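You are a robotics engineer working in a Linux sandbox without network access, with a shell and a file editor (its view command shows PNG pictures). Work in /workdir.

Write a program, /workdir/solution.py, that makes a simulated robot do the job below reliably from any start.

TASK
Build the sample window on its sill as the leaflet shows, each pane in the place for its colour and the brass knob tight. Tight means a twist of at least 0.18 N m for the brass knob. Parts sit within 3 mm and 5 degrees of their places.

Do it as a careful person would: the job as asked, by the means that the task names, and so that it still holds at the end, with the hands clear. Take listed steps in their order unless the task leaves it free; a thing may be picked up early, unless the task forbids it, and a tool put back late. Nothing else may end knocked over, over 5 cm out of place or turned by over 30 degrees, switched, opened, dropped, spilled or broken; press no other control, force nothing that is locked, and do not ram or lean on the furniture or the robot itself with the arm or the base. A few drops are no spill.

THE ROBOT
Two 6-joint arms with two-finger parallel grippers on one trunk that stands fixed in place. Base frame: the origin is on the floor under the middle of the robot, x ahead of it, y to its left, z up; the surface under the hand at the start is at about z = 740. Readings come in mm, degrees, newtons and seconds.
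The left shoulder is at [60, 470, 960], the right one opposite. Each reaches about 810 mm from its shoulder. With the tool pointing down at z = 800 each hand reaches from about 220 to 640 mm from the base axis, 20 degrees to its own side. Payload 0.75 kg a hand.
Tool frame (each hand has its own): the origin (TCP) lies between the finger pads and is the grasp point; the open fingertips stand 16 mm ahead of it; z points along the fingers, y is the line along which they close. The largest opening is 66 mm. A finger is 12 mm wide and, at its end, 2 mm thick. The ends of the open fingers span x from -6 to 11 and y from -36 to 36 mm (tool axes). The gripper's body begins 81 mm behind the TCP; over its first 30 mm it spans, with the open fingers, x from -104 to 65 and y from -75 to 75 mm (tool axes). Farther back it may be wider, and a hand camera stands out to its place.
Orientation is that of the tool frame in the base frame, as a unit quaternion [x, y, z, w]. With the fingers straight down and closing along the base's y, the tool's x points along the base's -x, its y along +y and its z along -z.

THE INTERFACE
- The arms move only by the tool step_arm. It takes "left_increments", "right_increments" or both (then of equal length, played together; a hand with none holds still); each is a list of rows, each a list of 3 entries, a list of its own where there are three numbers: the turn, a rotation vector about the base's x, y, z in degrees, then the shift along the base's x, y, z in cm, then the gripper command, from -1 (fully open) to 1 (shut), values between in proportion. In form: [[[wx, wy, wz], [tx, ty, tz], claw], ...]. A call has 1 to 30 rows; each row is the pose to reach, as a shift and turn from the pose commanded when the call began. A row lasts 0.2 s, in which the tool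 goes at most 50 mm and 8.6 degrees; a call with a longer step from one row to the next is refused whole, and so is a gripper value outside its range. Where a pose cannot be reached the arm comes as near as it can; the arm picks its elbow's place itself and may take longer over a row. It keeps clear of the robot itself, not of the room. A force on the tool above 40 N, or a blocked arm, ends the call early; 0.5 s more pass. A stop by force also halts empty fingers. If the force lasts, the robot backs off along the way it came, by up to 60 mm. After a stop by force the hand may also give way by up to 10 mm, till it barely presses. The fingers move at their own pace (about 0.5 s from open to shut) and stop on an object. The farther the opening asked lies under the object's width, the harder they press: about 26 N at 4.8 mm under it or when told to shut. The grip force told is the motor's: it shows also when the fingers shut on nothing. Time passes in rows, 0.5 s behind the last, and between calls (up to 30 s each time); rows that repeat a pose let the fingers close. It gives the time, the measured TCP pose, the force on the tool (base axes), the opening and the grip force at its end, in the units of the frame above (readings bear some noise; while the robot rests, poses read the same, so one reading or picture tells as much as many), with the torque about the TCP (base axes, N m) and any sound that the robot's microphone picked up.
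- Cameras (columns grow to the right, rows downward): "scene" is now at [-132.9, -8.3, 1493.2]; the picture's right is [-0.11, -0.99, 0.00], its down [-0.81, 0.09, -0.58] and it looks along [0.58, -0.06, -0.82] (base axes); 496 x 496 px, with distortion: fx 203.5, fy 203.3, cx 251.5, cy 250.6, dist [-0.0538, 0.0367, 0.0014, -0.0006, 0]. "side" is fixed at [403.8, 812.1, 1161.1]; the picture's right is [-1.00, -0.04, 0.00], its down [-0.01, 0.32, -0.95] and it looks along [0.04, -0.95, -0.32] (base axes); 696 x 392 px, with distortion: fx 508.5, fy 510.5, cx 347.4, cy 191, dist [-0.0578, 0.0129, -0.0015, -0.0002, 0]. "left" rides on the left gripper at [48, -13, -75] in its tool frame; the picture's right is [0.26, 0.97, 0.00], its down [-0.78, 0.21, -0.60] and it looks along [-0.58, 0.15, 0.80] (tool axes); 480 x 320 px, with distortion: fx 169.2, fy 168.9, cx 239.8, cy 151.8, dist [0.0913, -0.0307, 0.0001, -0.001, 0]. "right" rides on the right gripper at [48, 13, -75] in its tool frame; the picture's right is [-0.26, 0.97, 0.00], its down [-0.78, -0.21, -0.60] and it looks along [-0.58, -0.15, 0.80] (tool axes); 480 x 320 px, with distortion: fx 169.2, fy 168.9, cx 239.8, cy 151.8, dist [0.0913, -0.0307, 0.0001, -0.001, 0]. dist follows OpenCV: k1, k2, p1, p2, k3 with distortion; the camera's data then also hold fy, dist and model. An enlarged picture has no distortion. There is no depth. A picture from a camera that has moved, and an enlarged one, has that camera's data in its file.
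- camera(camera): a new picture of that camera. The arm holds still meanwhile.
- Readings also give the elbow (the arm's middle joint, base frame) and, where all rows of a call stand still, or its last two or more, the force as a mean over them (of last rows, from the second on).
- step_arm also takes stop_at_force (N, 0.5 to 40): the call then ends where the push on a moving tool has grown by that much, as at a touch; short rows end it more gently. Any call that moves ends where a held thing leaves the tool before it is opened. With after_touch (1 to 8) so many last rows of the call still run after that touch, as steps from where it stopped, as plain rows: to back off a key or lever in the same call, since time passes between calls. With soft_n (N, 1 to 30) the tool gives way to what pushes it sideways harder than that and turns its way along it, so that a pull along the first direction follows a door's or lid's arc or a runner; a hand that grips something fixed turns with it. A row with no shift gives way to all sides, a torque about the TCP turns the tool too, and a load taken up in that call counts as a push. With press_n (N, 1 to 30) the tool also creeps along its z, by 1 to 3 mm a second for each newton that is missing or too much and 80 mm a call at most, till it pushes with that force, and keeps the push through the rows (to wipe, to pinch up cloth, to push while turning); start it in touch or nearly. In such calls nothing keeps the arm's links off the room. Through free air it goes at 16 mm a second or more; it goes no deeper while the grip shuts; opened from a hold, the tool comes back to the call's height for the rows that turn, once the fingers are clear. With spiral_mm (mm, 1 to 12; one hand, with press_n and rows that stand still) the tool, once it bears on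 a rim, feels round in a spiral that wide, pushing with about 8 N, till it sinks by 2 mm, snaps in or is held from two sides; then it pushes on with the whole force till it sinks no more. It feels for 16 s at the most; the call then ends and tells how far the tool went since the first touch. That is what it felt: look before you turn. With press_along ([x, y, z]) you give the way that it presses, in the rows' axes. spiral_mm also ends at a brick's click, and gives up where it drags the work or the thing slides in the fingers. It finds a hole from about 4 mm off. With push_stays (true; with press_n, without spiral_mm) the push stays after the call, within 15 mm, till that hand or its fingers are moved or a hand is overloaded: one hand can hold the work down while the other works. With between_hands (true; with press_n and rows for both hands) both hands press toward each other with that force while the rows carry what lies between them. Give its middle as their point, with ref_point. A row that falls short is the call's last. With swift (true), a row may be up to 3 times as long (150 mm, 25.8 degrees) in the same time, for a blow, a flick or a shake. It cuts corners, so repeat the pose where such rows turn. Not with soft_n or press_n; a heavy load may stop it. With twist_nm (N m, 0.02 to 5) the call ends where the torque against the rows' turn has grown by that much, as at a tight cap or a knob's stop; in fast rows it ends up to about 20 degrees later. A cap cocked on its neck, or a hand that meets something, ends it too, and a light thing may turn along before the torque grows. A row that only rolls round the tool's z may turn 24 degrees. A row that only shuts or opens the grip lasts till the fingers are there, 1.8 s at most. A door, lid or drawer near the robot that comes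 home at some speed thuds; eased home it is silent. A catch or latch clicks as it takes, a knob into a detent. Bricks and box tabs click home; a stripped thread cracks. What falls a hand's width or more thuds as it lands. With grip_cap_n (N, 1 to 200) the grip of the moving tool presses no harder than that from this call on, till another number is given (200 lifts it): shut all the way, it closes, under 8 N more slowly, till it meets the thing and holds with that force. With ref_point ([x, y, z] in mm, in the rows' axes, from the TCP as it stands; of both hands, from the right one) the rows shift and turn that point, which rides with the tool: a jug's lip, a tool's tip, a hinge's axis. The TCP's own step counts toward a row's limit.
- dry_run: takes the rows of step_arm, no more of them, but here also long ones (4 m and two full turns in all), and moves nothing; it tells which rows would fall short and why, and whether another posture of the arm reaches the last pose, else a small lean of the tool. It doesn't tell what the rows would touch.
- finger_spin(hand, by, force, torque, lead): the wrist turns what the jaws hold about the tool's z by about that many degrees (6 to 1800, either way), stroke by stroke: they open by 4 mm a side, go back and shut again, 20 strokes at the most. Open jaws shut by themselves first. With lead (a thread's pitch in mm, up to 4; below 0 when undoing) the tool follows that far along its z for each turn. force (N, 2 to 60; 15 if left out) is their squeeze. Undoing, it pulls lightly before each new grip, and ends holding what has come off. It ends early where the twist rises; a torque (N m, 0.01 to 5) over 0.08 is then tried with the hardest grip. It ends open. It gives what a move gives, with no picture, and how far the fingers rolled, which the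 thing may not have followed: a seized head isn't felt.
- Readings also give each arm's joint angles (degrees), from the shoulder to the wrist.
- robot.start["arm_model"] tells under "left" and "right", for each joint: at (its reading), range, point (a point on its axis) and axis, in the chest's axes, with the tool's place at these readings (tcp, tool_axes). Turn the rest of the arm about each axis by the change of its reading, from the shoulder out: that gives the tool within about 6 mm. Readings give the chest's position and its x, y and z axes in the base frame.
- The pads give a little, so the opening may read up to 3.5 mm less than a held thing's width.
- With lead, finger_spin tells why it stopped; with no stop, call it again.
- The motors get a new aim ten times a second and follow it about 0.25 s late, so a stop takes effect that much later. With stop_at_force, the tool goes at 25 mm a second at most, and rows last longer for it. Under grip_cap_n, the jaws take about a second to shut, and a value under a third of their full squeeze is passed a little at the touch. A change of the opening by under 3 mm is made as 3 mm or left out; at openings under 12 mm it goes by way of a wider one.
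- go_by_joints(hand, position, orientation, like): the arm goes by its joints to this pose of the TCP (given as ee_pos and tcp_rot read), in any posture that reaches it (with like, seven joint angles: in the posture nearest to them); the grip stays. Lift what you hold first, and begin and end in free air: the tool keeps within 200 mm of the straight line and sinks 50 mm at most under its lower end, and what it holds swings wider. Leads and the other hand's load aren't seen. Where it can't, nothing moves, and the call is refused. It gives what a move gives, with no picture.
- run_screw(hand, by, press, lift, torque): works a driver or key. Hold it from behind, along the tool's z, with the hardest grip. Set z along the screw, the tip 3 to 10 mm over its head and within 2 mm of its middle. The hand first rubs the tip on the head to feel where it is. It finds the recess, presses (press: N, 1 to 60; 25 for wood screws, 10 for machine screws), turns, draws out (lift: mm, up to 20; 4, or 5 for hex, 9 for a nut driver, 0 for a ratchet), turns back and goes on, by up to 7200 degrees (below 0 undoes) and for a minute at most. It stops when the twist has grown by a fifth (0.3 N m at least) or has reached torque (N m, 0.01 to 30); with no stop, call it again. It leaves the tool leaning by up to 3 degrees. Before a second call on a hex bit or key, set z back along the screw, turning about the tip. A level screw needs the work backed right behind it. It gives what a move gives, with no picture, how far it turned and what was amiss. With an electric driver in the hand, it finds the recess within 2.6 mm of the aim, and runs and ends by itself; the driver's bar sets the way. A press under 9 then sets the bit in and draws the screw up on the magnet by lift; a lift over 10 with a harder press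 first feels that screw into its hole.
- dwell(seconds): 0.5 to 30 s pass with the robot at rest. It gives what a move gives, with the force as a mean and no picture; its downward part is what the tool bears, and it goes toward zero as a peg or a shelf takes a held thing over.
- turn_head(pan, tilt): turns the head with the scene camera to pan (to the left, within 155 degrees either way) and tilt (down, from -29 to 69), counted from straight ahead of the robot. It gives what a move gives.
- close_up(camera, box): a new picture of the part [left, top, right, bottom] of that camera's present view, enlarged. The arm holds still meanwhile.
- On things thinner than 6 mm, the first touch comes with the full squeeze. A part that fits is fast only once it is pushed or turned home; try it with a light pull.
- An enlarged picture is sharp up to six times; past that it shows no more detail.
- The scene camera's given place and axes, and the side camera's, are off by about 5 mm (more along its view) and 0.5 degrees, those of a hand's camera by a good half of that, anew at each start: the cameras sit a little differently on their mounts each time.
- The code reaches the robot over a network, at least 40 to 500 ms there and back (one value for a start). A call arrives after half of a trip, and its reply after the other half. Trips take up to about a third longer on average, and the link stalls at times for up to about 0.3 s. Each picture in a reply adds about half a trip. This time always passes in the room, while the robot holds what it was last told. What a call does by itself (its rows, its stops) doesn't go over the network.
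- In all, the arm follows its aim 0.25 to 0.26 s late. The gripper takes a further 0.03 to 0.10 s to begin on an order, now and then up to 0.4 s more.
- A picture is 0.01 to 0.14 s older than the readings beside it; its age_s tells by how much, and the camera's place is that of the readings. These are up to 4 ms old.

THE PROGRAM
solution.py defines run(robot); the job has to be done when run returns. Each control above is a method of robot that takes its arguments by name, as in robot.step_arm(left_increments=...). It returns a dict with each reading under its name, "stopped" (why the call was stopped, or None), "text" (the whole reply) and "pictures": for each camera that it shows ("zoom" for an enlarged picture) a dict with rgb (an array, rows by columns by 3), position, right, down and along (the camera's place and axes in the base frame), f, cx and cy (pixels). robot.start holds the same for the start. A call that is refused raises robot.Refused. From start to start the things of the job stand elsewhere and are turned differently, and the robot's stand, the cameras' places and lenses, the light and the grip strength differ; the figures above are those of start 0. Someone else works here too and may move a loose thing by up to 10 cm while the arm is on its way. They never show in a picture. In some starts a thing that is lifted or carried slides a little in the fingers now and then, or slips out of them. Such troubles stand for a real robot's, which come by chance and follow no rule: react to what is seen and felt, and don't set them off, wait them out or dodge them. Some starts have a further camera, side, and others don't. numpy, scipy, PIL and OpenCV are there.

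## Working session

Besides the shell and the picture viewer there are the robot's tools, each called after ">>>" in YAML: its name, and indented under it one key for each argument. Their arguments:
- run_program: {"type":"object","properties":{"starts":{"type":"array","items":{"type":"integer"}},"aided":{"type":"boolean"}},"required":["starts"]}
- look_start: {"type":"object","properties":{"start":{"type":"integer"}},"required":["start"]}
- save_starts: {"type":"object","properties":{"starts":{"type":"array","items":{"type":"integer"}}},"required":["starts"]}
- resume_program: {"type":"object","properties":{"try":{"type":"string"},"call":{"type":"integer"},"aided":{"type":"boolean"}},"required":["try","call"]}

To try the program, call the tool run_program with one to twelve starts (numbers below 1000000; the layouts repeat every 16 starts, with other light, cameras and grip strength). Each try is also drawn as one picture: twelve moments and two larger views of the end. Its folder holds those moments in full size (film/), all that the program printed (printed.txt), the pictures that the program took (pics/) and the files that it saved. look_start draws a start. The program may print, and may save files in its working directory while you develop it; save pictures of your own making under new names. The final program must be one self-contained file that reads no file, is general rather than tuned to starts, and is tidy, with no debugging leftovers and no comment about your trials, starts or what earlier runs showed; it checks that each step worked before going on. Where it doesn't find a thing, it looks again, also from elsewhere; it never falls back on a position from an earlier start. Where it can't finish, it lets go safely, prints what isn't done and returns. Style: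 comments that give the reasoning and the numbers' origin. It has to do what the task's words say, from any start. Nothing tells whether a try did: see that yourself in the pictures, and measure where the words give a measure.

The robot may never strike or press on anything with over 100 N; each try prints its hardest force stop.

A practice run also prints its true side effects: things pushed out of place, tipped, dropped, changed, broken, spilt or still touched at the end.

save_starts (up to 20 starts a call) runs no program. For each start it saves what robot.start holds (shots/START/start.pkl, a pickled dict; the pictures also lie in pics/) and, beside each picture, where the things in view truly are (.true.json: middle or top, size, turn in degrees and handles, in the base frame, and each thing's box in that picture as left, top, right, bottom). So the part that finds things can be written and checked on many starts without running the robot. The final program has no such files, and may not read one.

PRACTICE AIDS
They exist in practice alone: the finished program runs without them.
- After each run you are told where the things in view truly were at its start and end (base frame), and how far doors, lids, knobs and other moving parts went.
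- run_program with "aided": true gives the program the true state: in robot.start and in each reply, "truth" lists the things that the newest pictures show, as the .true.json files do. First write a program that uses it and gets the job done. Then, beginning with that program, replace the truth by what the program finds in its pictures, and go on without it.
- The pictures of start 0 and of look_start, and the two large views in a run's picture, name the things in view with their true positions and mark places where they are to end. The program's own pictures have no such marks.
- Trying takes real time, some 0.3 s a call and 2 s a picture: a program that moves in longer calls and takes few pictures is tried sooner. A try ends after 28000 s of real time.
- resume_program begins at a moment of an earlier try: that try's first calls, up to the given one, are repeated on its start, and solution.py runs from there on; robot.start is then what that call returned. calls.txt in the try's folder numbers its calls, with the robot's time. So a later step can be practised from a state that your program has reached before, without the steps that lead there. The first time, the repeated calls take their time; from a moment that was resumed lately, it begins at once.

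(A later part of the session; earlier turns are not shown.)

```bash
cd /workdir; cat src/d_world.py src/e_rig.py
```

```text
# ---------------------------------------------------------------- the estimate of robot and parts

# Errors of one arm and their size before any picture: its joints' zeros (the wrist's make up most
# of the stated 2 to 6 degrees), their give under gravity, their play (which changes with each
# move), the seat of its fingers and that of its camera.
ARM_ERRORS = {'zero': np.radians([1, .6, .6, 2, 2, 2.5]), 'flex': np.full(6, .4 * DEG), 'play': np.full(6, .07 * DEG),
              'tool': spread(.8, .3), 'mount': spread(2.2, .3)}
PADS = np.array([3, 0, -1.5, 0, -.3 * DEG, 0])  # "the tool" here is the TCP moved to the pads' middle line
PARTS = {'sill': 'sill', 'post block': 'post block', 'pane block': 'pane block', 'mullion': 'mullion',
         'near stile': 'stile', 'far stile': 'stile', 'first bar': 'bar', 'second bar': 'bar',
         'rail': 'rail', 'knob': 'knob', 'leaflet': 'leaflet', 'level': 'level', **{tint: tint for tint in OPACITY}}
STILES, BARS, OBSTACLES = ('far stile', 'near stile'), ('first bar', 'second bar'), {'leaflet', 'level'}
SEEN = .3  # of a part's edges 0.4 to 0.9 match where it is, and under 0.3 where it is not
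# How a part's edges fit some pictures: their points, the share matched, and a score that favours
# many matched lines over long ones, as it is the short ones that tell how far a part has slid.
Match = collections.namedtuple('Match', 'count share score', defaults=(0, 0, 0))


@functools.cache
def corners_of(name):
    return np.vstack([s.corners for s in SHAPES[PARTS[name]]])


@functools.cache
def middle_of(name):
    solids = SHAPES[PARTS[name]]
    return np.average([s.middle for s in solids], 0, [s.half.prod() for s in solids])


class World:
    """A Kalman filter over the robot's errors and the parts' poses.

    A part's pose is kept relative to its carrier: the table (None), a hand or another part.
    """

    def __init__(self):
        sizes = {'scene': spread(4, .5)}
        sizes.update({(hand, k): v for hand in SIDES for k, v in ARM_ERRORS.items()})
        self.errors = {key: np.zeros(6) for key in sizes}
        self.errors.update({(hand, 'tool'): PADS.copy() for hand in SIDES})
        sizes.update({name: spread(1, 1) for name in PARTS})
        self.slot = {key: slice(6 * i, 6 * i + 6) for i, key in enumerate(sizes)}
        self.cov = np.diag(np.concatenate(list(sizes.values())) ** 2)
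        self.carrier, self.relative, self.free_spots = {}, {}, []
        self.unsure = set()  # fallen parts that have been seen only from afar
        self.joints, self.opening, self.mount, self.scene_camera = {}, {}, {}, None
        self.table = box((330, 680), pm(480), (TABLE - 20, TABLE), 'table')  # within reach; measured later
        self.rng = np.random.default_rng(0)

    def snapshot(self):
        return {key: getattr(self, key).copy() for key in ('errors', 'cov', 'carrier', 'relative')}

    def restore(self, snapshot):
        vars(self).update({key: value.copy() for key, value in snapshot.items()})

    def bent_chain(self, hand, q):
        """The arm's true frames at these readings, the joints' motions and gravity's levers."""
        frames = chain(hand, q)
        axes = np.array([f[:3, 'xyz'.index(a)] for f, a in zip(frames, JOINT_AXES)])
        pivots = np.array([f[:3, 3] for f in frames[:6]])
        levers = np.cross(axes, backed(frames[6], HAND / 2)[:3, 3] - pivots)[:, 2] / 500
        e = {k: self.errors[hand, k] for k in ARM_ERRORS}
        *frames, tcp = chain(hand, q + e['zero'] + e['play'] + e['flex'] * levers)
        return frames + [tcp @ nudge(e['tool'])], np.c_[np.cross(pivots, axes), axes].T, levers

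    def locate(self, name, joints=None):
        """Pose of a hand or part, and its motion about the base origin per change of the state."""
        if name is None:
            return np.eye(4), np.zeros((6, len(self.cov)))
        if name in SIDES:
            frames, motions, levers = self.bent_chain(name, (joints or self.joints)[name])
            slopes = np.zeros((6, len(self.cov)))
            slopes[:, self.slot[name, 'tool']] = adjoint(frames[6])
            slopes[:, self.slot[name, 'zero']] = slopes[:, self.slot[name, 'play']] = motions
            slopes[:, self.slot[name, 'flex']] = motions * levers
            return frames[6], slopes
        pose, slopes = self.locate(self.carrier[name], joints)
        pose = pose @ self.relative[name]
        slopes[:, self.slot[name]] += adjoint(pose)
        return pose, slopes

    def camera(self, camera, joints=None):
        if camera == 'scene':
            key, (pose, slopes) = 'scene', self.locate(None)
            pose = self.scene_camera
        else:
            key, (pose, slopes) = (camera, 'mount'), self.locate(camera, joints)
            pose = pose @ inv(nudge(self.errors[camera, 'tool'])) @ self.mount[camera]
            slopes[:, self.slot[camera, 'tool']] = 0
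        pose = pose @ nudge(self.errors[key])
        slopes[:, self.slot[key]] += adjoint(pose)
        return pose, slopes

    def pose(self, name):
        return self.locate(name)[0]

    def doubt(self, name, against):
        """Standard deviations of a part's pose relative to another, in its own axes."""
        pose, slopes = self.locate(name)
        slopes = adjoint(inv(pose)) @ (slopes - self.locate(against)[1])
        return np.sqrt(np.diag(slopes @ self.cov @ slopes.T))

    def readings_for(self, hand, pose):
        """The joint readings at which the tool truly has this pose; NaN if it is too far."""
        q = inverse(hand, frame(10 * unit(shoulder(hand) - pose[:3, 3])) @ pose)  # a guess, surer in reach
        for _ in range(5):
            if np.isnan(q).any():
                break
            q = inverse(hand, pose @ inv(self.bent_chain(hand, q)[0][6]) @ forward(hand, q))
        return q

    def put(self, name, carrier, relative, sizes, about=np.eye(4)):
        """Starts a part's estimate afresh."""
        self.carrier[name], self.relative[name] = carrier, relative
        self.cov[self.slot[name]] = self.cov[:, self.slot[name]] = 0
        self.loosen(name, sizes, about)

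    def load_of(self, carrier):
        return [name for name, its in self.carrier.items() if its == carrier]

    def forget(self, name):
        for part in self.load_of(name):
            self.forget(part)
        del self.carrier[name], self.relative[name]

    def loosen(self, name, sizes, about=np.eye(4)):
        """Adds doubt to a part's pose, about and along the axes of a frame in the part."""
        root = adjoint(about) * sizes
        self.cov[self.slot[name], self.slot[name]] += root @ root.T

    def moved(self, hand, q):
        """Takes new joint readings; the farther the arm went, the less is known of its play."""
        if hand in self.joints:
            kept, slot = np.exp(-np.abs(q - self.joints[hand]).max() / (30 * DEG)), self.slot[hand, 'play']
            self.errors[hand, 'play'] *= kept
            self.cov[slot] *= kept
            self.cov[:, slot] *= kept
            self.cov[slot, slot] += np.diag(ARM_ERRORS['play'] ** 2 * (1 - kept ** 2))
        self.joints[hand] = q

    def held(self, hand):
        return next(iter(self.load_of(hand)), None)

    def pieces(self, names, joints=None):
        poses = {name: self.locate(name, joints)[0] for name in names}
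        return [(name, pose, s) for name, pose in poses.items() for s in SHAPES[PARTS[name]]]

    def scene(self, picture):
        """All that a picture may show, as (name, pose, solid)."""
        scene = [('table', np.eye(4), self.table), ('deck', np.eye(4), DECK)] + self.pieces(self.carrier, picture['joints'])
        for hand in SIDES:
            frames = self.bent_chain(hand, picture['joints'][hand])[0]
            own = hand == picture['camera']
            scene += [(hand if own and s.stuff == 'finger' else 'robot', pose, s)
                      for pose, s in fingers(frames[6], picture['opening'][hand], FINGER_SOLIDS)]
            if not own:
                scene += [('robot', frames[6], s) for s in HAND_BODY + [LENS_BOX[hand]]]
                scene += [('robot', frames[k], s) for k, s in ARM_LINKS.items()]
        return scene

    def measure(self, picture, names, root):
        """One picture's edge points as rows of the fit; root spans the present doubt."""
        camera, camera_slopes = self.camera(picture['camera'], picture['joints'])
        scene = self.scene(picture)
        edges = visible_edges(picture, camera, scene, names)
        if not len(edges['point']):
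            return None
        owners, push = np.array([name for name, _, _ in scene])[edges['piece']], edge_slopes(picture, camera, edges)
        slopes = -push @ camera_slopes
        for name in set(owners):
            slopes[owners == name] += push[owners == name] @ self.locate(name, picture['joints'])[1]
        # Points of one line share its error; the shapes themselves are good to some 0.15 mm.
        _, line, count = np.unique(edges['line'], return_inverse=True, return_counts=True)
        noise = np.hypot(.6, np.where(owners == picture['camera'], .6, .15) * norm(push[:, :3], 1))
        return (slopes, *edge_matches(picture, edges, norm(slopes @ root, 1)), count[line] ** -.5, noise, owners)

    def absorb(self, pictures, names=None):
        """Fits the state to the pictures. Gives the Match of each part with its load."""
        names = set(self.carrier) - OBSTACLES | set(SIDES) if names is None else set(names)
        root, seen = np.linalg.cholesky(self.cov), collections.defaultdict(Match)
        unroot, total, doubt = np.linalg.inv(root), np.zeros(len(root)), root
        groups = [np.linalg.qr((self.camera(c)[1] @ root).T)[0] for c in sorted({p['camera'] for p in pictures})]
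        keys = [(hand, 'mount') for hand in SIDES if hand in names] + [name for name in self.carrier if name in names]
        groups += [np.linalg.qr(unroot[:, self.slot[key]])[0] for key in keys]
        for attempt in range(6):
            rows = [r for r in (self.measure(p, names, doubt) for p in pictures) if r]
            if not rows:
                return seen
            slopes, offsets, weights, share, noise, owners = (np.concatenate(c) for c in zip(*rows))
            fit = EdgeFit(slopes @ root, offsets, weights, share, noise, -total)
            step, information, matched = fit.solve(groups if attempt == 0 else [], self.rng)
            total += step
            change = root @ step
            for key in self.errors:
                self.errors[key] = self.errors[key] + change[self.slot[key]]
            for name in self.relative:
                self.relative[name] = self.relative[name] @ nudge(change[self.slot[name]])
            doubt = root @ np.linalg.cholesky(np.linalg.inv(information))
            if np.percentile(np.abs(fit.slopes @ step), 98) < 1.5:
                break
        self.cov = doubt @ doubt.T
        for name in names:
            its = np.isin(owners, [name, *self.load_of(name)])
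            if its.any():
                weight = share[its] ** 1.5
                seen[name] = Match(its.sum(), matched[its].mean(), weight @ (matched[its] - SEEN - .05) / np.sqrt(weight.sum()))
        return seen
# ---------------------------------------------------------------- moving and looking

# Each joint stops this far short of its aim (dry friction), and gravity holds it this far off;
# both were read from slow sweeps. The sag is learnt further from every free move.
FRICTION = np.radians([.17, 1.25, .38, .22, .3, .1])
SAG = np.radians([0, -1.4, -.4, 0, 0, 0])
# Every row that moves lands off by chance, by this much (standard deviation of repeated moves).
SCATTER = spread(.4, .1)
FULL_OPENING = 66


class Setback(Exception):
    """A step did not work out; the job looks again and takes it anew."""


def between(a, b, share):
    """The pose that share of the way from a to b."""
    return a @ nudge(gap(a, b) * share)


class Rig:
    """The robot's controls, in terms of true poses."""

    def __init__(self, robot):
        self.robot, self.world = robot, World()
        self.aim, self.sag = {}, {hand: SAG.copy() for hand in SIDES}
        self.claw, self.bite = dict.fromkeys(SIDES, -1.), dict.fromkeys(SIDES, 0)
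        self.lenses = robot.start['pictures']
        self.read(robot.start)
        for hand in SIDES:
            self.aim[hand] = self.world.joints[hand]
            self.world.mount[hand] = inv(forward(hand, self.aim[hand])) @ camera_pose(self.lenses[hand])
        self.world.scene_camera = camera_pose(self.lenses['scene'])

    def read(self, reply):
        self.reply = reply
        for hand in SIDES:
            axes = Rotation.from_quat(reply[hand + '_tcp_rot']).as_matrix()
            self.take_pose(hand, frame(reply[hand + '_ee_pos'], axes))
            self.world.opening[hand] = reply[hand + '_grip_width']

    def take_pose(self, hand, pose):
        q = inverse(hand, pose)
        if not np.isnan(q).any():
            self.world.moved(hand, q)

    def play(self, hand, aims):
        """Sends joint aims as rows. False if the robot cut them short."""
        steps = [self.aim[hand]]
        for aim in aims:
            step = gap(forward(hand, steps[-1]), forward(hand, aim))
            count = int(max(norm(step[:3]) / 45, norm(step[3:]) / (7.5 * DEG))) + 1
            steps += list(np.linspace(steps[-1], aim, count + 1)[1:])
        for first in range(1, len(steps), 30):
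            start, rows = forward(hand, self.aim[hand]), []
            for aim in steps[first:first + 30]:
                pose = forward(hand, aim)
                swing = Rotation.from_matrix(pose[:3, :3] @ start[:3, :3].T).as_rotvec(degrees=True)
                rows.append([swing.tolist(), ((pose - start)[:3, 3] / 10).tolist(), self.claw[hand]])
            self.read(self.robot.step_arm(**{hand + '_increments': rows}))
            self.aim[hand] = aim
            cut = self.reply['stopped'] or any(s in self.reply['text'] for s in ('now the measured', 'out of reach'))
            if cut:
                # Rows count from the commanded pose, which a cut leaves unknown; so it is set anew.
                self.aim[hand] = self.world.joints[hand] + self.sag[hand]
                with contextlib.suppress(self.robot.Refused):
                    self.jump(hand, forward(hand, self.aim[hand]))
            for side in SIDES:
                name = self.world.held(side)
                if name and self.claw[side] == 1 and self.world.opening[side] < self.bite[side] - 2.5:
                    self.world.forget(name)
                    raise Setback(f'the {name} slipped out of the {side} hand')
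            if cut:
                return False
        return True

    def leads(self, hand, path):
        """The aims for a path of joint readings, each ahead by its friction, and that friction's sign."""
        aims, last, drive = [], self.world.joints[hand], np.zeros(6)
        for q in path:
            drive = np.clip(drive + (q - last) / (.08 * DEG), -1, 1)
            aims.append(q + self.sag[hand] + FRICTION * drive)
            last = q
        return aims, drive

    def glide(self, hand, path, free=True):
        """Follows joint readings and ends with no joint strained. free: nothing is touched on the way."""
        aims, drive = self.leads(hand, path)
        done = self.play(hand, aims + aims[-1:] * 2 + [path[-1] + self.sag[hand]])
        if done and free:
            self.sag[hand] += .5 * (np.abs(drive) > .9) * np.clip(path[-1] - self.world.joints[hand], -DEG, DEG)
        return done

    def travel(self, hand, corners):
        """Goes through joint readings at up to 30 mm and 6 degrees a row, easing in and out."""
        path = []
        for a, b in zip([self.world.joints[hand]] + corners, corners):
            poses = [forward(hand, q) for q in np.linspace(a, b, 9)]
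            steps = np.array([gap(p, q) for p, q in zip(poses, poses[1:])])
            count = int(8 * max(norm(steps[:, :3], 1).max() / 30, norm(steps[:, 3:], 1).max() / (6 * DEG))) + 2
            t = np.arange(1, count + 1) / count
            path += list(a + (b - a) * (t - np.sin(2 * np.pi * t) / (4 * np.pi))[:, None])
        if not self.glide(hand, path):
            raise Setback(f'the {hand} arm was stopped on its way')

    def slide(self, hand, target, step=8, free=True, start=None):
        """Moves the tool along a straight line to a true pose, step mm a row."""
        start = self.world.pose(hand) if start is None else start
        way = gap(start, target)
        count = int(max(norm(way[:3]) / step, norm(way[3:]) / (step * .4 * DEG))) + 1
        path = [self.world.readings_for(hand, between(start, target, k / count)) for k in range(1, count + 1)]
        if min(map(joint_room, path)) < -2 * DEG:
            raise Setback(f'the {hand} arm cannot reach there')
        return self.glide(hand, path, free)

    def reach(self, hand, target, points, tolerance, step=5):
        """Slides to a pose, and corrects until points of the tool are within tolerance of theirs."""
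        for attempt in range(8):
            if not self.slide(hand, target, step):
                break
            miss = apply(self.world.pose(hand), points) - apply(target, points)
            if norm(miss * (1, 1, .6), 1).max() < tolerance * (1 + attempt / 8):
                return
        raise Setback(f'the {hand} hand does not get to its place')

    def swoop(self, hand, target, trim, tips):
        """Rises, then comes down on a pose so that every joint slides in the last row.

        A row's scatter is a few tenths of a mm only if all joints follow it; with some of them
        stuck it grows to 2 mm. trim: what earlier swoops fell short by. Gives this one's share.
        """
        q, pose = self.world.readings_for(hand, target), target
        scatter = norm([self.world.readings_for(hand, pose @ nudge(d)) - q for d in np.diag(SCATTER)], 0)
        down = q - self.world.readings_for(hand, raised(pose, 1))
        way = np.where(down + scatter * (0, .1, .1, 0, 0, 0) > 0, 1, -1)
        for height in range(4, 20):
            stroke = way * np.maximum(4 * scatter, np.abs(down) * height)
            if (apply(forward(hand, q - stroke), tips) - apply(forward(hand, q), tips))[:, 2].min() > 3:
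                break
        aim, slack = q + self.sag[hand] + FRICTION * way + trim, 2 * FRICTION * way
        top = aim - slack - 1.6 * stroke
        self.play(hand, [top, top, top + slack * (0, .5, 0, 0, 0, 0), top + slack * (.5, .9, .5, .5, .5, .5),
                         aim - stroke, aim, aim])
        self.feel(hand)
        return q - self.world.joints[hand]

    def dip(self, hand, depth):
        """One row straight down from a swoop's end, whose joints have no slack left to take up."""
        q = self.world.joints[hand]
        aim = self.aim[hand] + self.world.readings_for(hand, raised(self.world.pose(hand), -depth)) - q
        self.play(hand, [aim, aim])

    def grip(self, hand, opening, rows=4):
        self.claw[hand], self.bite[hand] = float(np.clip(1 - 2 * opening / FULL_OPENING, -1, 1)), 0
        self.play(hand, [self.aim[hand]] * rows)
        self.bite[hand] = self.world.opening[hand]

    def twist(self, hand, point):
        """The torque (N m) on the tool about the upright through a point, from the last reply."""
        lever = (self.world.pose(hand)[:3, 3] - point) / 1000
        return self.reply[hand + '_moment'][2] + np.cross(lever, self.reply[hand + '_contact_force'])[2]

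    def jump(self, hand, pose):
        """Goes by joints to a pose as read; after that the commanded pose is known exactly."""
        q, sign = inverse(hand, pose), -SIDES[hand]
        like = np.insert(np.degrees(q) * [sign, 1, 1, sign, 1, sign], 2, 0)
        self.read(self.robot.go_by_joints(hand=hand, position=pose[:3, 3].tolist(), like=like.tolist(),
                                          orientation=Rotation.from_matrix(pose[:3, :3]).as_quat().tolist()))
        self.aim[hand] = q

    def pixels(self, camera, points):
        """Where points fall in the camera's own, distorted picture, and which of them it shows."""
        lens = self.lenses[camera]
        seen = apply(inv(self.world.camera(camera)[0]), points)
        flat = seen[:, :2] / np.maximum(seen[:, 2:], 1)
        r2 = np.minimum((flat ** 2).sum(1, keepdims=True), 2.5)
        k1, k2 = lens.get('dist', (0, 0))[:2]
        pixels = flat * (1 + k1 * r2 + k2 * r2 ** 2) * lens['f'] + [lens['cx'], lens['cy']]
        return pixels, (seen[:, 2] > 10) & (pixels > 0).all(1) & (pixels < lens['rgb'].shape[1::-1]).all(1)

    def shoot(self, camera, points=None, margin=0):
        """A close-up of some points and margin mm round them (None if out of view), or of all."""
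        size = np.array(self.lenses[camera]['rgb'].shape[1::-1])
        low, high = np.zeros(2), size
        if points is not None:
            shifts = np.vstack([np.zeros(3), np.eye(3), -np.eye(3)]) * margin
            pixels, shown = self.pixels(camera, (np.reshape(points, (-1, 1, 3)) + shifts).reshape(-1, 3))
            if not shown.any():
                return None
            low, high = pixels[shown].min(0), pixels[shown].max(0)
        span = size * np.clip(((high - low) / size).max(), 1 / 6, 1)  # sharp up to six times
        corner = np.clip((low + high - span) / 2, 0, size - span)
        reply = self.robot.close_up(camera=camera, box=np.round(np.r_[corner, corner + span]).astype(int).tolist())
        picture = dict(reply['pictures']['zoom'], camera=camera)
        if camera in SIDES:
            self.take_pose(camera, camera_pose(picture) @ inv(self.world.mount[camera]))
        return dict(picture, joints=dict(self.world.joints), opening=dict(self.world.opening))

    def feel(self, hand):
        """Reads the hand's pose from a picture, which gives it with less noise than a move does."""
        self.shoot(hand)

    def shots(self, *views):
        """Close-ups, each given as shoot's arguments."""
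        return [picture for picture in (self.shoot(*view) for view in views) if picture]
```

```bash
cd /workdir; cat src/f_find.py
```

```text
# ---------------------------------------------------------------- finding things

# Each material's colour against the table's, as in OPPONENTS: mean and spread of its lit and of
# its shaded faces, measured in pictures under different lights.
TONES = {'table': [((0, 0, 0), (.12, .015, .012)), ((-.3, .01, 0), (.25, .03, .02))],
         'white': [((.55, .03, .015), (.15, .03, .02)), ((-.05, .06, .01), (.3, .025, .015)),
                   ((.55, -.08, .07), (.15, .05, .04))],  # overexposed under warm light
         'wood': [((-.07, .32, .03), (.15, .04, .02)), ((-.7, .29, .02), (.25, .05, .025))],
         'brass': [((-.1, .35, .125), (.4, .07, .03))], 'red': [((-.4, .45, -.25), (.45, .12, .06))],
         'bronze': [((-.35, .3, .03), (.15, .12, .025))], 'green': [((-.22, .08, .18), (.15, .12, .03))],
         'blue': [((-.15, -.18, -.06), (.13, .1, .03))], 'frosted': [((.33, .025, 0), (.1, .025, .015))],
         'dark': [((-1, .1, .01), (.45, .15, .03))]}
TONES['glass'] = [mode for tint in OPACITY for mode in TONES[tint]]
ANY_TONE = .1  # density of a colour that belongs to none of them (print, glints, edges)
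# Heights of the things' origins over the table as they stand on it.
STANDING = {'leaflet': 0, 'level': 0, 'sill': 30, 'post block': 28, 'pane block': 20, 'rail': 9, 'bar': 8, 'knob': 0}
SLOTS = {'post block': [frame((0, y, 0)) for y in (-70, 0, 70)],
         'pane block': [frame((0, y, 21)) for y in (-75, -25, 25, 75)]}
LOADS = {'post block': ('near stile', 'mullion', 'far stile'), 'pane block': tuple(OPACITY)}
# What is seen of the pane block is mostly its panes, in any order; the posts differ by their pins.
GUISES = {**SHAPES, 'leaflet': [loft([(pm(210), (-96, -95), 0), (pm(210), (73, 74), 245)], 'white')],
          'post block': SHAPES['post block'] + [box(pm(13), pm(12, y), (0, POST), 'white') for y in (-70, 0, 70)],
          'pane block': [box(pm(65), (-100, -75), (-20, 0), 'wood')]
          + [box(pm(55), pm(2.5, y), (0, 57), 'glass') for y in (-75, -25, 25, 75)]
          + [box(pm(5, x), (-75, 100), (-20, 0), 'wood') for x in (-60, 60)]}
MARKS = {**SHAPES, 'stile': SHAPES['stile'][3:4], 'mullion': SHAPES['mullion'][3:4]}
# The sides on which a fallen part may lie, and the turns of it that only its edges tell apart.
FALLS = {'knob': turns('y', 0, 180) + [way @ turn('y', np.pi / 2) for way in ROUND],
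         'bar': turns('x', 0, 90), 'rail': turns('x', 0, 90),
         'stile': turns('y', 90, -90), 'mullion': turns('y', 90, -90), **{tint: turns('x', 90, 45, -45) for tint in OPACITY}}
SPINS = {'stile': turns('z', 0, 90, 180, 270), 'mullion': turns('z', 0, 90), 'rail': turns('x', 0, 180)}


def lying(name, side):
    """The pose in which a part, turned onto this side, lies on z = 0 with its middle over the origin."""
    return frame(-np.r_[apply(side, middle_of(name))[:2], apply(side, corners_of(name))[:, 2].min()]) @ side


class Skin:
    """Points spread evenly over a shape's outer faces, with normals, materials and area each."""

    def __init__(self, solids, count):
        rng, solids = np.random.default_rng(0), [s for s in solids if s.stuff in TONES]
        hulls = [ConvexHull(s.corners) for s in solids]
        triangles = np.vstack([h.points[h.simplices] for h in hulls])
        owners = np.concatenate([[list(TONES).index(s.stuff)] * len(h.simplices) for s, h in zip(solids, hulls)])
        areas = norm(np.cross(triangles[:, 1] - triangles[:, 0], triangles[:, 2] - triangles[:, 0]), 1) / 2
        k = np.searchsorted(np.cumsum(areas), (np.arange(count) + .5) / count * areas.sum())
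        points = (rng.dirichlet(np.ones(3), count)[..., None] * triangles[k]).sum(1)
        normals = np.vstack([h.equations[:, :3] for h in hulls])[k]
        outer = ~np.any([(np.c_[points + .5 * normals, np.ones(count)] @ s.planes.T < 0).all(1) for s in solids], 0)
        self.points, self.normals, self.stuffs, self.area = points[outer], normals[outer], owners[k][outer], areas.sum() / count


class Sight:
    """A picture held against the known scene: how much likelier each pixel is for each material."""

    def __init__(self, world, picture, fine):
        self.picture = picture
        self.shrink = shrink = 1 if fine or picture['f'] < 400 else 2
        self.camera = world.camera(picture['camera'], picture['joints'])[0]
        self.size = np.array(picture['rgb'].shape[1::-1]) // shrink
        small = cv2.resize(picture['rgb'].astype(np.float32), tuple(self.size.tolist()), interpolation=cv2.INTER_AREA)
        self.ways = rays(picture, self.camera, (np.indices(self.size[::-1]).reshape(2, -1).T[:, ::-1] + .5) * shrink - .5)
        scene = world.scene(picture)
        self.depth, piece = cast(scene, self.camera[:3, 3], self.ways)[:2]
        known = np.array([list(TONES).index(s.stuff if s.stuff in TONES else 'dark') for _, _, s in scene] + [-1])[piece]
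        tones = np.log(small.reshape(-1, 3) + 6) @ OPPONENTS
        # The table fills most of where it is expected, so its median gives exposure and cast.
        self.usable = (known == 0).sum() > 300
        tones -= np.median(tones[known == 0], 0) if self.usable else 0
        self.brightness = tones[:, 0]
        densities = [sum(np.exp(-.5 * (((tones - mean) / size) ** 2).sum(1)) / np.prod(size) for mean, size in modes)
                     / len(modes) / (2 * np.pi) ** 1.5 for modes in TONES.values()]
        self.likely = np.log1p(np.array(densities, np.float32) / ANY_TONE)
        self.gain = self.likely - np.where(known < 0, 3, self.likely[known, np.arange(len(known))])
        self.beyond = known < 0

    def index(self, points):
        """The pixel of each point, and whether it shows there: in view and behind nothing known."""
        pixels = np.floor((project(self.picture, self.camera, points) + .5) / self.shrink)
        shown = ((pixels >= 0) & (pixels < self.size)).all(-1)
        index = np.where(shown, pixels[..., 1] * self.size[0] + pixels[..., 0], 0).astype(int)
        return index, shown & (norm(points - self.camera[:3, 3], -1) < self.depth[index] + 12)

    def groove(self, pose):
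        """How much darker a post at this pose is where its groove should be, on top and down the side."""
        facing = apply(inv(pose), self.camera[:3, 3])[0] > 100
        line = np.array([(10, 0, POST)] * 2 + [(13, 0, z) for z in (110, 120, 130, 140) if facing])
        index, shown = self.index(apply(pose, line + np.array([(0, -7.5, 0), (0, 0, 0), (0, 7.5, 0)])[:, None]))
        return ((.5, -1, .5) @ self.brightness[index] - .2) @ shown.all(0)

    def hints(self, stuff, height):
        """Where pixels of this material that nothing known explains meet a level plane."""
        chosen = (self.gain[stuff] > 2) & (self.ways[:, 2] < -.1) & (~self.beyond | (height > TABLE + 100))
        along = (height - self.camera[2, 3]) / self.ways[chosen, 2]
        return (self.camera[:3, 3] + along[:, None] * self.ways[chosen])[along < self.depth[chosen] + 12]


def judge(sights, skin, poses):
    """For a thing at each pose: its gain summed over its solid angle, that angle, and the share shown."""
    if len(poses) > 500:
        return np.hstack([judge(sights, skin, poses[k:k + 500]) for k in range(0, len(poses), 500)])
    axes, sums, views = poses[:, :3, :3].transpose(0, 2, 1), 0, 0
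    points, normals = skin.points @ axes + poses[:, None, :3, 3], skin.normals @ axes
    for sight in sights:
        back = sight.camera[:3, 3] - points
        index, shown = sight.index(points)
        distance = norm(back, 2)
        facing = np.maximum((normals * back).sum(2), 0) / distance * shown
        angle = facing * skin.area / distance ** 2
        sums = sums + np.array([angle * sight.gain[skin.stuffs, index], angle, facing / len(skin.points)])
        views = views + (facing > 0)
    return (sums / np.maximum(views, 1)).sum(2) if sights else np.zeros((3, len(poses)))


def first_of_each(cells):
    return np.sort(np.unique(cells, axis=0, return_index=True)[1])


class Finder:
    """Finds things by the colours that they would give the pictures; the edge fit then refines."""

    def __init__(self, world):
        self.world = world

    def sights(self, pictures, fine=False):
        return [s for s in (Sight(self.world, p, fine) for p in pictures) if s.usable]

    def table(self, pictures):
        """Measures the table top as the largest patch of its colour, and notes spots free on it."""
        cells = np.stack(np.meshgrid(np.arange(170, 1200, 10), np.arange(-900, 901, 10), [TABLE], indexing='ij'), -1)[:, :, 0]
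        bare = np.zeros(cells.shape[:2], bool)
        for sight in self.sights(pictures):
            index, shown = sight.index(cells)
            bare |= shown & (sight.likely[0, index] > 6.5)
        patches = ndimage.label(ndimage.binary_opening(bare, np.ones((3, 3))))[0]
        top = patches == 1 + np.bincount(patches.ravel(), minlength=2)[1:].argmax()
        if top.sum() < 1000:
            raise Setback('the table is not in sight')
        xs, ys = cells[top.sum(1) > 20, 0, 0], cells[0, top.sum(0) > 15, 1]
        self.world.table = box((xs[0], xs[-1]), (ys[0], ys[-1]), (TABLE - 20, TABLE), 'table')
        spots = cells[::3, ::4][ndimage.binary_erosion(top, np.ones((5, 5)))[::3, ::4], :2]
        self.world.free_spots = sorted(spots[norm(spots - (300, 0), 1) < 350], key=lambda p: norm(p - (300, 0)))

    def relief(self):
        """A map, in 2 mm cells, of the height of the table and of what stands on it."""
        heights = np.full((600, 900), TABLE, np.float32)
        names = [n for n, carrier in self.world.carrier.items() if carrier not in SIDES and n != 'leaflet']
        for corners in sorted((apply(pose, s.corners) for _, pose, s in self.world.pieces(names)), key=lambda c: c[:, 2].max()):
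            cells = np.round(corners[:, 1::-1] / 2 + (450, 0)).astype(np.int32)
            cv2.fillConvexPoly(heights, cv2.convexHull(cells), float(corners[:, 2].max()))
        return ndimage.grey_erosion(heights, 3)

    def search(self, name, pictures, rests, guise, ghosts=(), fallen=False):
        """(gain, pose) of an unknown thing for each rest in which something is like it, the best first.

        rests: the ways that it may lie, each within a quarter turn; guise: its (pose, solid) pieces;
        ghosts: poses at which it only seemed to be; fallen: it may lie or lean on other things.
        """
        rng, sights, solids = self.world.rng, self.sights(pictures), [Solid(apply(p, s.corners), s.stuff) for p, s in guise]
        rough, fine, found, table = Skin(solids, 150), Skin(solids, 700), [], self.world.table
        stuff, relief = np.bincount(rough.stuffs).argmax(), self.relief()
        outline = np.vstack([rough.points] + [s.corners for s in solids])

        def poses(states, rest):
            """A state is a place on the table, a yaw, and two angles of lean."""
            out = np.tile(np.eye(4), (len(states), 1, 1))
            out[:, :3, :3] = Rotation.from_euler('ZYX', states[:, 2:]).as_matrix()
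            out[:, :2, 3], out[:, 2, 3] = states[:, :2], TABLE
            out = out @ rest
            if fallen:
                points = outline @ out[:, :3, :3].transpose(0, 2, 1) + out[:, None, :3, 3]
                cells = np.clip(points[..., :2] / 2 + (.5, 450.5), 0, np.subtract(relief.shape, 1)).astype(int)
                out[:, 2, 3] += (relief[cells[..., 0], cells[..., 1]] - points[..., 2]).max(1)
            return out

        # The leaflet's white margin would pass for a bar, so the obstacles' feet are shunned as well.
        shunned = [(pose, s.half[:2] + 35 * (not fallen)) for _, pose, s in self.world.pieces(OBSTACLES & set(self.world.carrier))]
        shunned += [(pose, 40) for pose in ghosts]

        def allowed(states):
            places = np.c_[states[:, :2], np.full(len(states), TABLE)]
            good = (np.abs(places - table.middle)[:, :2] < table.half[:2] + 5).all(1)
            for pose, half in shunned:
                good &= (np.abs(apply(inv(pose), places)[:, :2]) > half).any(1)
            return states[good]

        for rest in rests:
            points = apply(rest, rough.points[rough.stuffs == stuff])
            length, height = np.ptp(points, axis=0).max(), TABLE + points[:, 2].mean()
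            hints = np.vstack([np.zeros((0, 3))] + [s.hints(stuff, height + up) for s in sights for up in (0, 25)[:1 + fallen]])
            hints = rng.permutation(allowed(hints[:, :2]))
            hints = hints[first_of_each(hints // (length / 20 + 3))][:500]
            if not len(hints):
                continue
            turning, leaning = name != 'knob', fallen and name != 'knob'  # its colours show only a blob
            wobble = np.r_[1, 1, max(.6 * DEG, 2 / length) * np.array([turning, leaning, leaning])]
            states = np.array([(*p, yaw * DEG, 0, 0) for p in hints for yaw in (range(-85, 90, 10) if turning else [0])])
            for size in np.repeat((12, 8, 5, 3, 2, 1.5, 1, 0), 1 + 2 * leaning):
                states = states[np.argsort(-judge(sights, rough if size > 4 else fine, poses(states, rest))[0])]
                best = states[first_of_each(states / (1, 1, DEG, DEG, DEG) // (2 * size + .1))[:30]]
                states = allowed(np.vstack([best, np.repeat(best, 10, 0) + rng.normal(size=(10 * len(best), 5)) * size * wobble]))
            gain, angle, share = judge(sights, fine, poses(best[:1], rest))[:, 0]
            print('   search', name, round(gain / (angle + 1e-9), 1), round(share, 2))
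            # Things in plain view gain 3 to 6 a pixel, and show a quarter of their skin.
            if gain > 1.8 * angle and share > .08:
                found.append((gain, poses(best[:1], rest)[0]))
        return sorted(found, key=lambda f: -f[0])

    def find(self, names, pictures):
        """Enters in the estimate those of these unknown things that the pictures show standing.

        The one that explains most goes first, so that no small thing is seen in a large one.
        """
        gains, ghosts = {name: np.inf for name in names if PARTS[name] in STANDING}, {name: [] for name in names}
        while gains:
            name = max(gains, key=gains.get)
            # Half a turn changes no thing's look, so its own y is taken to point away from the robot.
            rests = [frame((0, 0, STANDING[PARTS[name]])) @ turn('z', -np.pi / 2)]
            found = self.search(name, pictures, rests, [(np.eye(4), s) for s in GUISES[PARTS[name]]], ghosts[name])
            gains[name], pose = found[0] if found else (0, None)
            if pose is None or gains[name] == max(gains.values()):
                ghosts[name].append(pose)
                if pose is None or self.enter(name, pose, pictures) or len(ghosts[name]) > 2:
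                    del gains[name]

    def lock_on(self, hand, looks):
        """Fits an arm's errors, still degrees wide, to its first looks (lists of pictures).

        The fingers are fitted to all looks at once, as a dark background misleads in a single one.
        The first look may lock on wrong edges too. Then under 0.55 of all edges match, else over
        0.6, so the fit is begun from each look in turn.
        """
        world, now, results = self.world, self.world.joints[hand], []
        world.absorb(sum(looks, []), [hand])
        before = world.snapshot()
        for first in range(len(looks)):
            world.restore(before)
            shares = []
            for pictures in looks[first:] + looks[:first]:
                world.moved(hand, pictures[0]['joints'][hand])
                seen = world.absorb(pictures, set(world.carrier) - OBSTACLES).values()
                shares.append(sum(m.count * m.share for m in seen) / max(1, sum(m.count for m in seen)))
            world.moved(hand, now)
            results.append((np.mean(shares), world.snapshot()))
            print('   lock', hand, np.array(shares))
            if min(shares) > .58 and np.mean(shares) > .67:
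                break
        world.restore(max(results, key=lambda r: r[0])[1])

    def reconsider(self, name, pictures, guesses, favour=1.06):
        """Tries other poses of a part against pictures, and enters the best unless the present one is.

        A guess is the arguments of World.put. Gives the winner's Match.
        """
        world, before, results = self.world, self.world.snapshot(), []
        for guess in [None] * (name in world.carrier) + guesses:
            if guess:
                world.put(name, *guess)
            match = world.absorb(pictures)[name]
            results.append((match.score * (1 if guess else favour), match, guess and (guess[0], world.relative[name], *guess[2:])))
            world.restore(before)
        print('   reconsider', name, ' '.join('%.1f(%d %.2f)' % (r[0], *r[1][:2]) for r in results))
        _, match, guess = max(results, key=lambda r: r[0], default=(0, Match(), None))
        if guess:
            world.put(name, *guess)
        return match

    def lies(self, name, pictures):
        """Guesses at a fallen part: on each of its sides, where its colours fit best."""
        world, before, kind = self.world, self.world.snapshot(), PARTS[name]
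        if name in world.carrier:
            world.forget(name)
        found = self.search(name, pictures, [lying(name, side) for side in FALLS[kind]],
                            [(np.eye(4), s) for s in SHAPES[kind]], fallen=True)
        world.restore(before)
        return [(None, pose @ spin, spread(2.5, 3), frame(middle_of(name)))
                for gain, pose in found if gain > .7 * found[0][0] for spin in SPINS.get(kind, [np.eye(4)])]

    def recover(self, names, pictures):
        """Enters those of these lost things that the pictures show, however they lie."""
        self.find([name for name in names if PARTS[name] not in FALLS], pictures)
        for name in names:
            if name not in self.world.carrier and PARTS[name] in FALLS:
                if self.reconsider(name, pictures, self.lies(name, pictures)).share > SEEN:
                    self.world.unsure.add(name)
                    self.world.absorb(pictures)
                elif name in self.world.carrier:
                    self.world.forget(name)

    def stayed(self, name, pictures):
        """Fits the estimate to pictures, and tells whether a thing on the table is where it was.

        Its colours may show it elsewhere; then the place where more of its edges match is kept.
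        """
        world, was = self.world, self.world.pose(name)
        if name in world.unsure and any(p['camera'] in SIDES for p in pictures):
            world.unsure.remove(name)
            self.reconsider(name, pictures, self.lies(name, pictures), 1)
        before, here = world.snapshot(), world.pose(name)
        count, share, _ = world.absorb(pictures)[name]
        kept = world.snapshot()
        guise = [(inv(world.pose(name)) @ pose, s) for _, pose, s in world.pieces([name, *world.load_of(name)])]
        world.forget(name)
        found = self.search(name, pictures, [frame((0, 0, here[2, 3] - TABLE), here[:3, :3])], guise)
        if not found and count > 10 and share < .45:
            if name == 'sill' or name in LOADS:  # too large to be lost, so merely hidden
                world.restore(before)
            return False
        for _, pose in found:
            world.restore(before)
            self.stand(name, pose)
            if world.absorb(pictures)[name].share > max(share + .06, .45):
                print('   MOVED', name, share, gap(was, world.pose(name)) / spread(1, 1))
                kept = world.snapshot()
        world.restore(kept)
        return norm(gap(was, world.pose(name)) / spread(8, 10 if name == 'knob' else 6)) < 1

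    def stand(self, name, pose):
        """Enters a thing as lying on the table, which leaves only its place and yaw in doubt."""
        self.world.put(name, None, pose, np.full(6, 1e-3))
        self.world.loosen(name, spread((4, 4, .4), (.15, .15, 3)), frame(axes=pose[:3, :3].T))

    def enter(self, name, pose, pictures):
        """Fits a found thing's edges, or, if they are not there, drops it again and gives False."""
        world, before = self.world, self.world.snapshot()
        self.stand(name, pose)
        if name in LOADS:
            self.load(name, pictures)
        elif name in OBSTACLES:
            world.absorb(pictures, [name])
        elif world.absorb(pictures)[name].share < (.4 if name == 'knob' else .55):
            print('   dropped', name)
            world.restore(before)
        return name in world.carrier

    def load(self, block, pictures):
        """Tells which part stands in which of a block's slots, and which way the stiles' grooves face."""
        world, names, slots, sights = self.world, LOADS[block], SLOTS[block], self.sights(pictures, True)
        gains = np.array([judge(sights, Skin(MARKS[PARTS[n]], 500), world.pose(block) @ np.array(slots))[0] for n in names])
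        order = max(itertools.permutations(range(len(slots))), key=lambda o: gains[range(len(names)), o].sum())
        for name, k in zip(names, order):
            world.put(name, block, slots[k], spread((.6, .6, .3), (.7, .7, 1)))
        world.absorb(pictures)
        sights = self.sights(pictures, True)
        for name in set(names) & set(STILES):
            print('   groove',np.array([sum(s.groove(world.pose(name) @ way) for s in sights) for way in turns('z', 0, 180)]))
            way = max(turns('z', 0, 180), key=lambda way: sum(s.groove(world.pose(name) @ way) for s in sights))
            world.put(name, block, world.relative[name] @ way, spread((.6, .6, .3), (.7, .7, 1)))
```

```bash
cd /workdir; sed -n 1,250p src/g_plan.py
```

```text
# ---------------------------------------------------------------- planning

PAD = 8       # the pads bear on a part this far ahead of the tool's origin
TIP = 16      # and the fingers end this far ahead of it
LEEWAY = 8    # room between each open finger and the part as the hand comes
LET_GO = 4    # the same as it leaves
BACK = 45     # length of the straight way in and out, and of the lift off a support
NEAR = 14     # fine moves begin this far off a guide or a block
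# A part is first brought here from its guides' mouth: over the stud, which stands 30 over the
# posts, and toward the robot, where the reach is easier.
HOVER = (0, -20, 38)
PARKED = {hand: pointing((340, 450 * side, 1100), -55 * DEG * side, 30 * DEG) for hand, side in SIDES.items()}


class Grip:
    """A way to hold a part: the tool's pose in the part's frame, and the width between the pads.

    like: the grip that it amounts to, if the part is round or is turned square by the pads.
    """

    def __init__(self, pose, width, like=None):
        self.pose, self.width, self.like = pose, width, like or self


def grips_round(points, closings, step=10):
    """Grips at these points for each (heading of the closing line, width), from all round."""
    return [Grip(backed(frame(point) @ turn('z', heading + flip) @ turn('y', np.pi - lean), PAD), width)
            for point in points for heading, width in closings for flip in (0, np.pi)
            for lean in np.radians(np.arange(-180, 180, step))]


POST_GRIPS = grips_round([(0, 0, z) for z in (35, 60, 85, 110, 132)], [(0, 24), (np.pi / 2, 26)])
PANE_GRIPS = grips_round([(x, 0, z) for x in (-42, -21, 0, 21, 42) for z in (-28, 0, 28)
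                          if z or abs(x) > 40], [(0, 5)])
KNOB_GRIPS = [Grip(backed(frame((0, 0, z)) @ turn('y', np.pi - lean * DEG), PAD), 27.4)
              for z in (16, 20) for lean in range(-180, 180, 5)]
TURNING_GRIPS = [g for g in KNOB_GRIPS[:72] if g.pose[2, 2] < -.45]


def side_grips(xs, width):
    """Grips across the height of a bar or rail, for when it has fallen on its side."""
    return [Grip(turn('x', np.pi / 2) @ g.pose, width) for g in grips_round([(x, 0, z) for x in xs for z in pm(4)], [(0, width)], 15)]


GRIPS = {'stile': POST_GRIPS, 'mullion': POST_GRIPS, **{tint: PANE_GRIPS for tint in OPACITY},
         'bar': grips_round([(x, 0, z) for x in (-34, -17, 0, 17, 34) for z in (-6, 8)], [(0, 20)], 5) + side_grips((-34, 0, 34), 16),
         'rail': grips_round([(x, 0, z) for x in range(-100, 101, 20) for z in pm(4)], [(0, 28)]) + side_grips((-60, 0, 60), 18),
         'knob': KNOB_GRIPS + [Grip(way @ g.pose, g.width, g) for g in KNOB_GRIPS for way in ROUND[1:]]}
# Where a part may change hands: over the table's near edge, upright or turned any way.
MEETINGS = np.array([frame(place, axes) for place in ((330, 0, 1000), (400, 0, 1030), (310, 70, 1010), (310, -70, 1010))
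                     for axes in [way[:3, :3] for way in ROUND] + list(Rotation.random(500, 0).as_matrix())])


def part_boxes(name):
    """Boxes round a part in its own frame."""
    if name == 'leaflet':
        return Boxes.of([(frame((0, -10, 122)) @ turn('x', -35 * DEG), box(pm(215), pm(12), pm(155), 'white'))])
    if name == 'level':  # its ends are seen poorly
        return Boxes.of([(np.eye(4), box(pm(260), pm(17), (0, 57), 'red'))])
    return Boxes.of((np.eye(4), s) for s in SHAPES[PARTS[name]])


def hopeless(hand, poses):
    """A quick test for tool poses that lie beyond a joint's end by more than the arm's errors."""
    return joint_room(inverse(hand, np.array(poses))).min() < -6 * DEG


def awkward(tool):
    """Whether the fingers point upward, or one of them is under the other."""
    return tool[2, 2] > .1 or abs(tool[2, 1]) > .8


class Seat:
    """A place in the window: its pose, and how a part goes down into it.

    entry: height over the place at which the part meets its guides; leading: the points that
    meet them; play: how far off these may be; most_fall: greatest height from which the guides
    bring the part home by themselves; bite: how deep it has to be to be surely in them;
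    stops: heights on the way down at which it is checked.
    """

    def __init__(self, sill, relative, entry, leading, play, most_fall=0, bite=3.5, stops=()):
        self.relative, self.pose, self.play = relative, sill @ relative, np.array(play)
        self.entry, self.leading, self.most_fall, self.bite = entry, np.array(leading, float), most_fall, bite
        self.hover, self.stops = frame(sill[:3, :3] @ HOVER) @ raised(self.pose, entry), (entry - 12, *stops)


# Heights over the sill's top, stacked from its groove's floor, 72 mm panes and the bar's web.
LOWER_PANE = 32
BAR = LOWER_PANE + 36 + 4.5
UPPER_PANE = BAR + 4.5 + 36
RAIL_TOP = POST + 18
THREAD = 6  # set on the stud, the knob rests this far over the rail: six turns of 1 mm
LEFT_BAY, RIGHT_BAY = -PITCH / 2, PITCH / 2
WINDOW = Boxes.of([(np.eye(4), box(pm(155), pm(25), (0, RAIL_TOP + 15), 'white'))])

# The leaflet's steps 2 to 7: what goes where (x and z on the sill; x runs to the robot's right).
STEPS = [(('mullion',), 0, 0), (STILES, -PITCH, 0), (STILES, PITCH, 0),
         (('bronze',), RIGHT_BAY, LOWER_PANE), (('frosted',), LEFT_BAY, LOWER_PANE),
         (BARS, LEFT_BAY, BAR), (BARS, RIGHT_BAY, BAR),
         (('green',), RIGHT_BAY, UPPER_PANE), (('blue',), LEFT_BAY, UPPER_PANE),
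         (('rail',), 0, POST + 9),
         (('knob',), 0, RAIL_TOP + THREAD)]


def seats_for(sill, name, x, z):
    """The seats at this place in the sill's frame, one for each way round that the part fits."""
    kind, place = PARTS[name], frame((x, 0, z))
    both = place, place @ turn('z', np.pi)
    if kind in ('stile', 'mullion'):
        return [Seat(sill, p, TENON, [(0, 0, -TENON)], (.8, .8)) for p in ([both[x > 0]] if x else both)]
    if kind == 'knob':
        return [Seat(sill, place @ way, STUD - 18 - THREAD, [(0, 0, 0)], (.6, .6)) for way in ROUND]
    if kind == 'rail':  # it meets the stud first, and the stiles' dowels 16 mm lower
        return [Seat(sill, p, STUD, [(k, 0, -9) for k in (-PITCH, 0, PITCH)], (.6, .6), stops=[DOWEL - 7]) for p in both]
    # A bar may be let go once its tongues are in the grooves; a pane has to be in by over half.
    half, guided, bite = (8, 8, 6) if kind == 'bar' else (36, 40, 3.5)
    entry = POST - z + half
    return [Seat(sill, p, entry, [(k, 0, -half) for k in pm(55)], (.8, .5), entry - guided, bite) for p in both]


class Planner:
    """Chooses grips, hand-overs, pushes and paths that are in reach and clear of all that is known."""
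    BODY = {hand: Boxes.of((np.eye(4), s) for s in HAND_BODY + [LENS_BOX[hand]]) for hand in SIDES}
    DECK = Boxes.of([(np.eye(4), DECK)])
    LINKS = {k: Boxes.of([(np.eye(4), s)]) for k, s in ARM_LINKS.items()}

    def __init__(self, world):
        self.world, self.finger_boxes, self.usable = world, {}, {}
        self.dare = 0    # margins (mm, degrees) that are given up where nothing else goes
        self.tried = []  # (hand, tool pose) used in this step; after a setback others are preferred

    def fingers(self, opening):
        opening = round(min(opening, FULL_OPENING))
        if opening not in self.finger_boxes:
            self.finger_boxes[opening] = Boxes.of(fingers(np.eye(4), opening, FINGER_BLOCKS))
        return self.finger_boxes[opening]

    def hand(self, hand, opening):
        return self.BODY[hand] + self.fingers(opening)

    def arm(self, hand, q, tip):
        """The arm's boxes at these readings; tip: the boxes that ride with the tool."""
        frames = self.world.bent_chain(hand, q)[0]
        return sum((link.at(frames[k]) for k, link in self.LINKS.items()), tip.at(frames[6]))

    def loaded(self, hand):
        """The hand as it is, with what it holds."""
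        boxes, name = self.hand(hand, self.world.opening[hand]), self.world.held(hand)
        return boxes + part_boxes(name).at(self.world.relative[name]) if name else boxes

    def room(self, *without):
        """Boxes of the furniture and of the parts that no hand holds."""
        names = [n for n, carrier in self.world.carrier.items() if n not in without and carrier not in SIDES]
        return sum((part_boxes(n).at(self.world.pose(n)) for n in names),
                   Boxes.of((np.eye(4), s) for s in (TABLE_TOP, DECK)))

    def strain(self, hand, poses, easy=25):
        """A cost for coming within easy degrees of a joint's end at these tool poses; None beyond."""
        if hopeless(hand, poses):
            return None
        readings = [self.world.readings_for(hand, pose) for pose in poses]
        least = min(map(joint_room, readings)) / DEG
        if least < 4 - self.dare:
            return None
        # The robot refuses poses that, as read, bring the hand within some 15 mm of its deck.
        if any(self.BODY[hand].at(forward(hand, q)).clearance(self.DECK, 20) < 18 - self.dare for q in readings):
            return None
        return 1.5 * max(0, 1 - least / easy) ** 2

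    def grudge(self, hand, tool):
        return sum(3 * np.exp(-norm(gap(pose, tool) / spread(30, 30)) ** 2) for its, pose in self.tried if its == hand)

    def clear(self, hand, pose, opening, room, body=6, tips=1.5):
        """Whether the hand is clear at a pose; the fingers may come closer than the rest."""
        if self.fingers(opening).at(pose).clearance(room, tips) < tips - self.dare:
            return False
        forearm = self.LINKS[2].at(chain(hand, inverse(hand, pose))[2])
        return (self.BODY[hand].at(pose) + forearm).clearance(room, body) >= body

    def grips(self, name):
        """The part's grips at which it is clear of the gripper's body, for each hand."""
        kind = PARTS[name]
        if kind not in self.usable:
            boxes = part_boxes(name)
            self.usable[kind] = [(hand, g) for hand in SIDES for g in GRIPS[kind]
                                 if self.BODY[hand].at(g.pose).clearance(boxes, 5) >= 5]
        return self.usable[kind]

    def burden(self, name, grip, pose):
        """A cost for a part that hangs off to one side of the pads, a leaning tool and a shallow hold."""
        tool = pose @ grip.pose
        lever = apply(pose, middle_of(name)) - apply(tool, (0, 0, PAD))
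        depth = apply(pose, corners_of(name))[:, 2].max() - apply(tool, (0, 0, TIP))[2]
        lean = np.arccos(np.clip(-tool[2, 2], -1, 1))
        return (norm(lever[:2]) / 35) ** 2 + (lean / (65 * DEG)) ** 2 + max(0, 35 - depth) / 70

    def pick_cost(self, name, hand, grip, pose, room):
        tool = pose @ grip.pose
        ways = [tool, backed(tool, BACK / 2), backed(tool, BACK), raised(tool, BACK / 2), raised(tool, BACK)]
        if awkward(tool) or hopeless(hand, ways):
            return None
        if not all(self.clear(hand, p, grip.width + 2 * LEEWAY, room) for p in ways):
            return None
        strain = self.strain(hand, ways[::2])
        return None if strain is None else strain + self.burden(name, grip, pose) + self.grudge(hand, tool)

    def place_cost(self, name, hand, grip, seat, room):
        """Cost of seating a part with this grip, and the height from which it is left to slide."""
        tool = seat.pose @ grip.pose
        if awkward(tool) or hopeless(hand, [seat.hover @ grip.pose, raised(tool, seat.entry + NEAR)]):
            return None
        opening, fall, most = grip.width + 2 * LET_GO, np.inf, seat.most_fall + 5 * self.dare * (name in OPACITY)
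        heights = np.r_[np.arange(seat.entry + NEAR, most, -15), np.arange(most, 0, -2), 0]
        q = inverse(hand, raised(tool, heights[0]))
        bend = inv(self.world.bent_chain(hand, q)[0][6]) @ forward(hand, q)
        for height in heights:
            pose = raised(tool, height)
            if (joint_room(inverse(hand, pose @ bend)) < (6 - self.dare) * DEG or not self.clear(hand, pose, opening, room, 5)
                    or self.fingers(grip.width - 1).at(pose).clearance(room) < 2.5 - self.dare / 2):
                break
            fall = height
        if fall > most:
            return None
        ways = [backed(raised(tool, fall), d) for d in (0, BACK / 2, BACK)] + [seat.hover @ grip.pose]
        # Fine moves go astray near a stretched elbow or a straight wrist, so the entry needs more room.
        strains = self.strain(hand, ways), self.strain(hand, [raised(tool, seat.entry)], 45)
        if None in strains or not all(self.clear(hand, p, opening, room, 5) for p in ways):
            return None
        camera = inv(raised(tool, seat.entry) @ self.world.mount[hand])
        seen = apply(camera, apply(raised(seat.pose, seat.entry), seat.leading))
        hidden = np.mean((np.abs(seen[:, :2]) > seen[:, 2:] * (1.3, .85)).any(1))
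        cost = strains[0] + 2 * strains[1] + 2 * self.burden(name, grip, seat.pose) + self.grudge(hand, tool)
        return cost + hidden + fall / 15, fall

    def fall(self, hand, name, seat):
        """The height at which the part, as it is held now, has to be let go."""
        grip = Grip(inv(self.world.relative[name]), self.world.opening[hand] + 1)
        for self.dare in range(self.dare, 5, 2):
            found = self.place_cost(name, hand, grip, seat, self.room(name))
            if found:
                return found[1]
        raise Setback(f'the {name} cannot be seated as it is held')

    def picks(self, name, pose, room):
        """(cost, hand, grip) of the ways to take a part that lies at this pose, the best first."""
        for grips in self.grips(name), self.askew(name, pose, room):
            costs = [(cost, hand, g) for hand, g in grips if (cost := self.pick_cost(name, hand, g, pose, room)) is not None]
            if costs:
                return sorted(((cost + abs(g.width - g.like.width) / 8, hand, g) for cost, hand, g in costs), key=lambda c: c[0])
```

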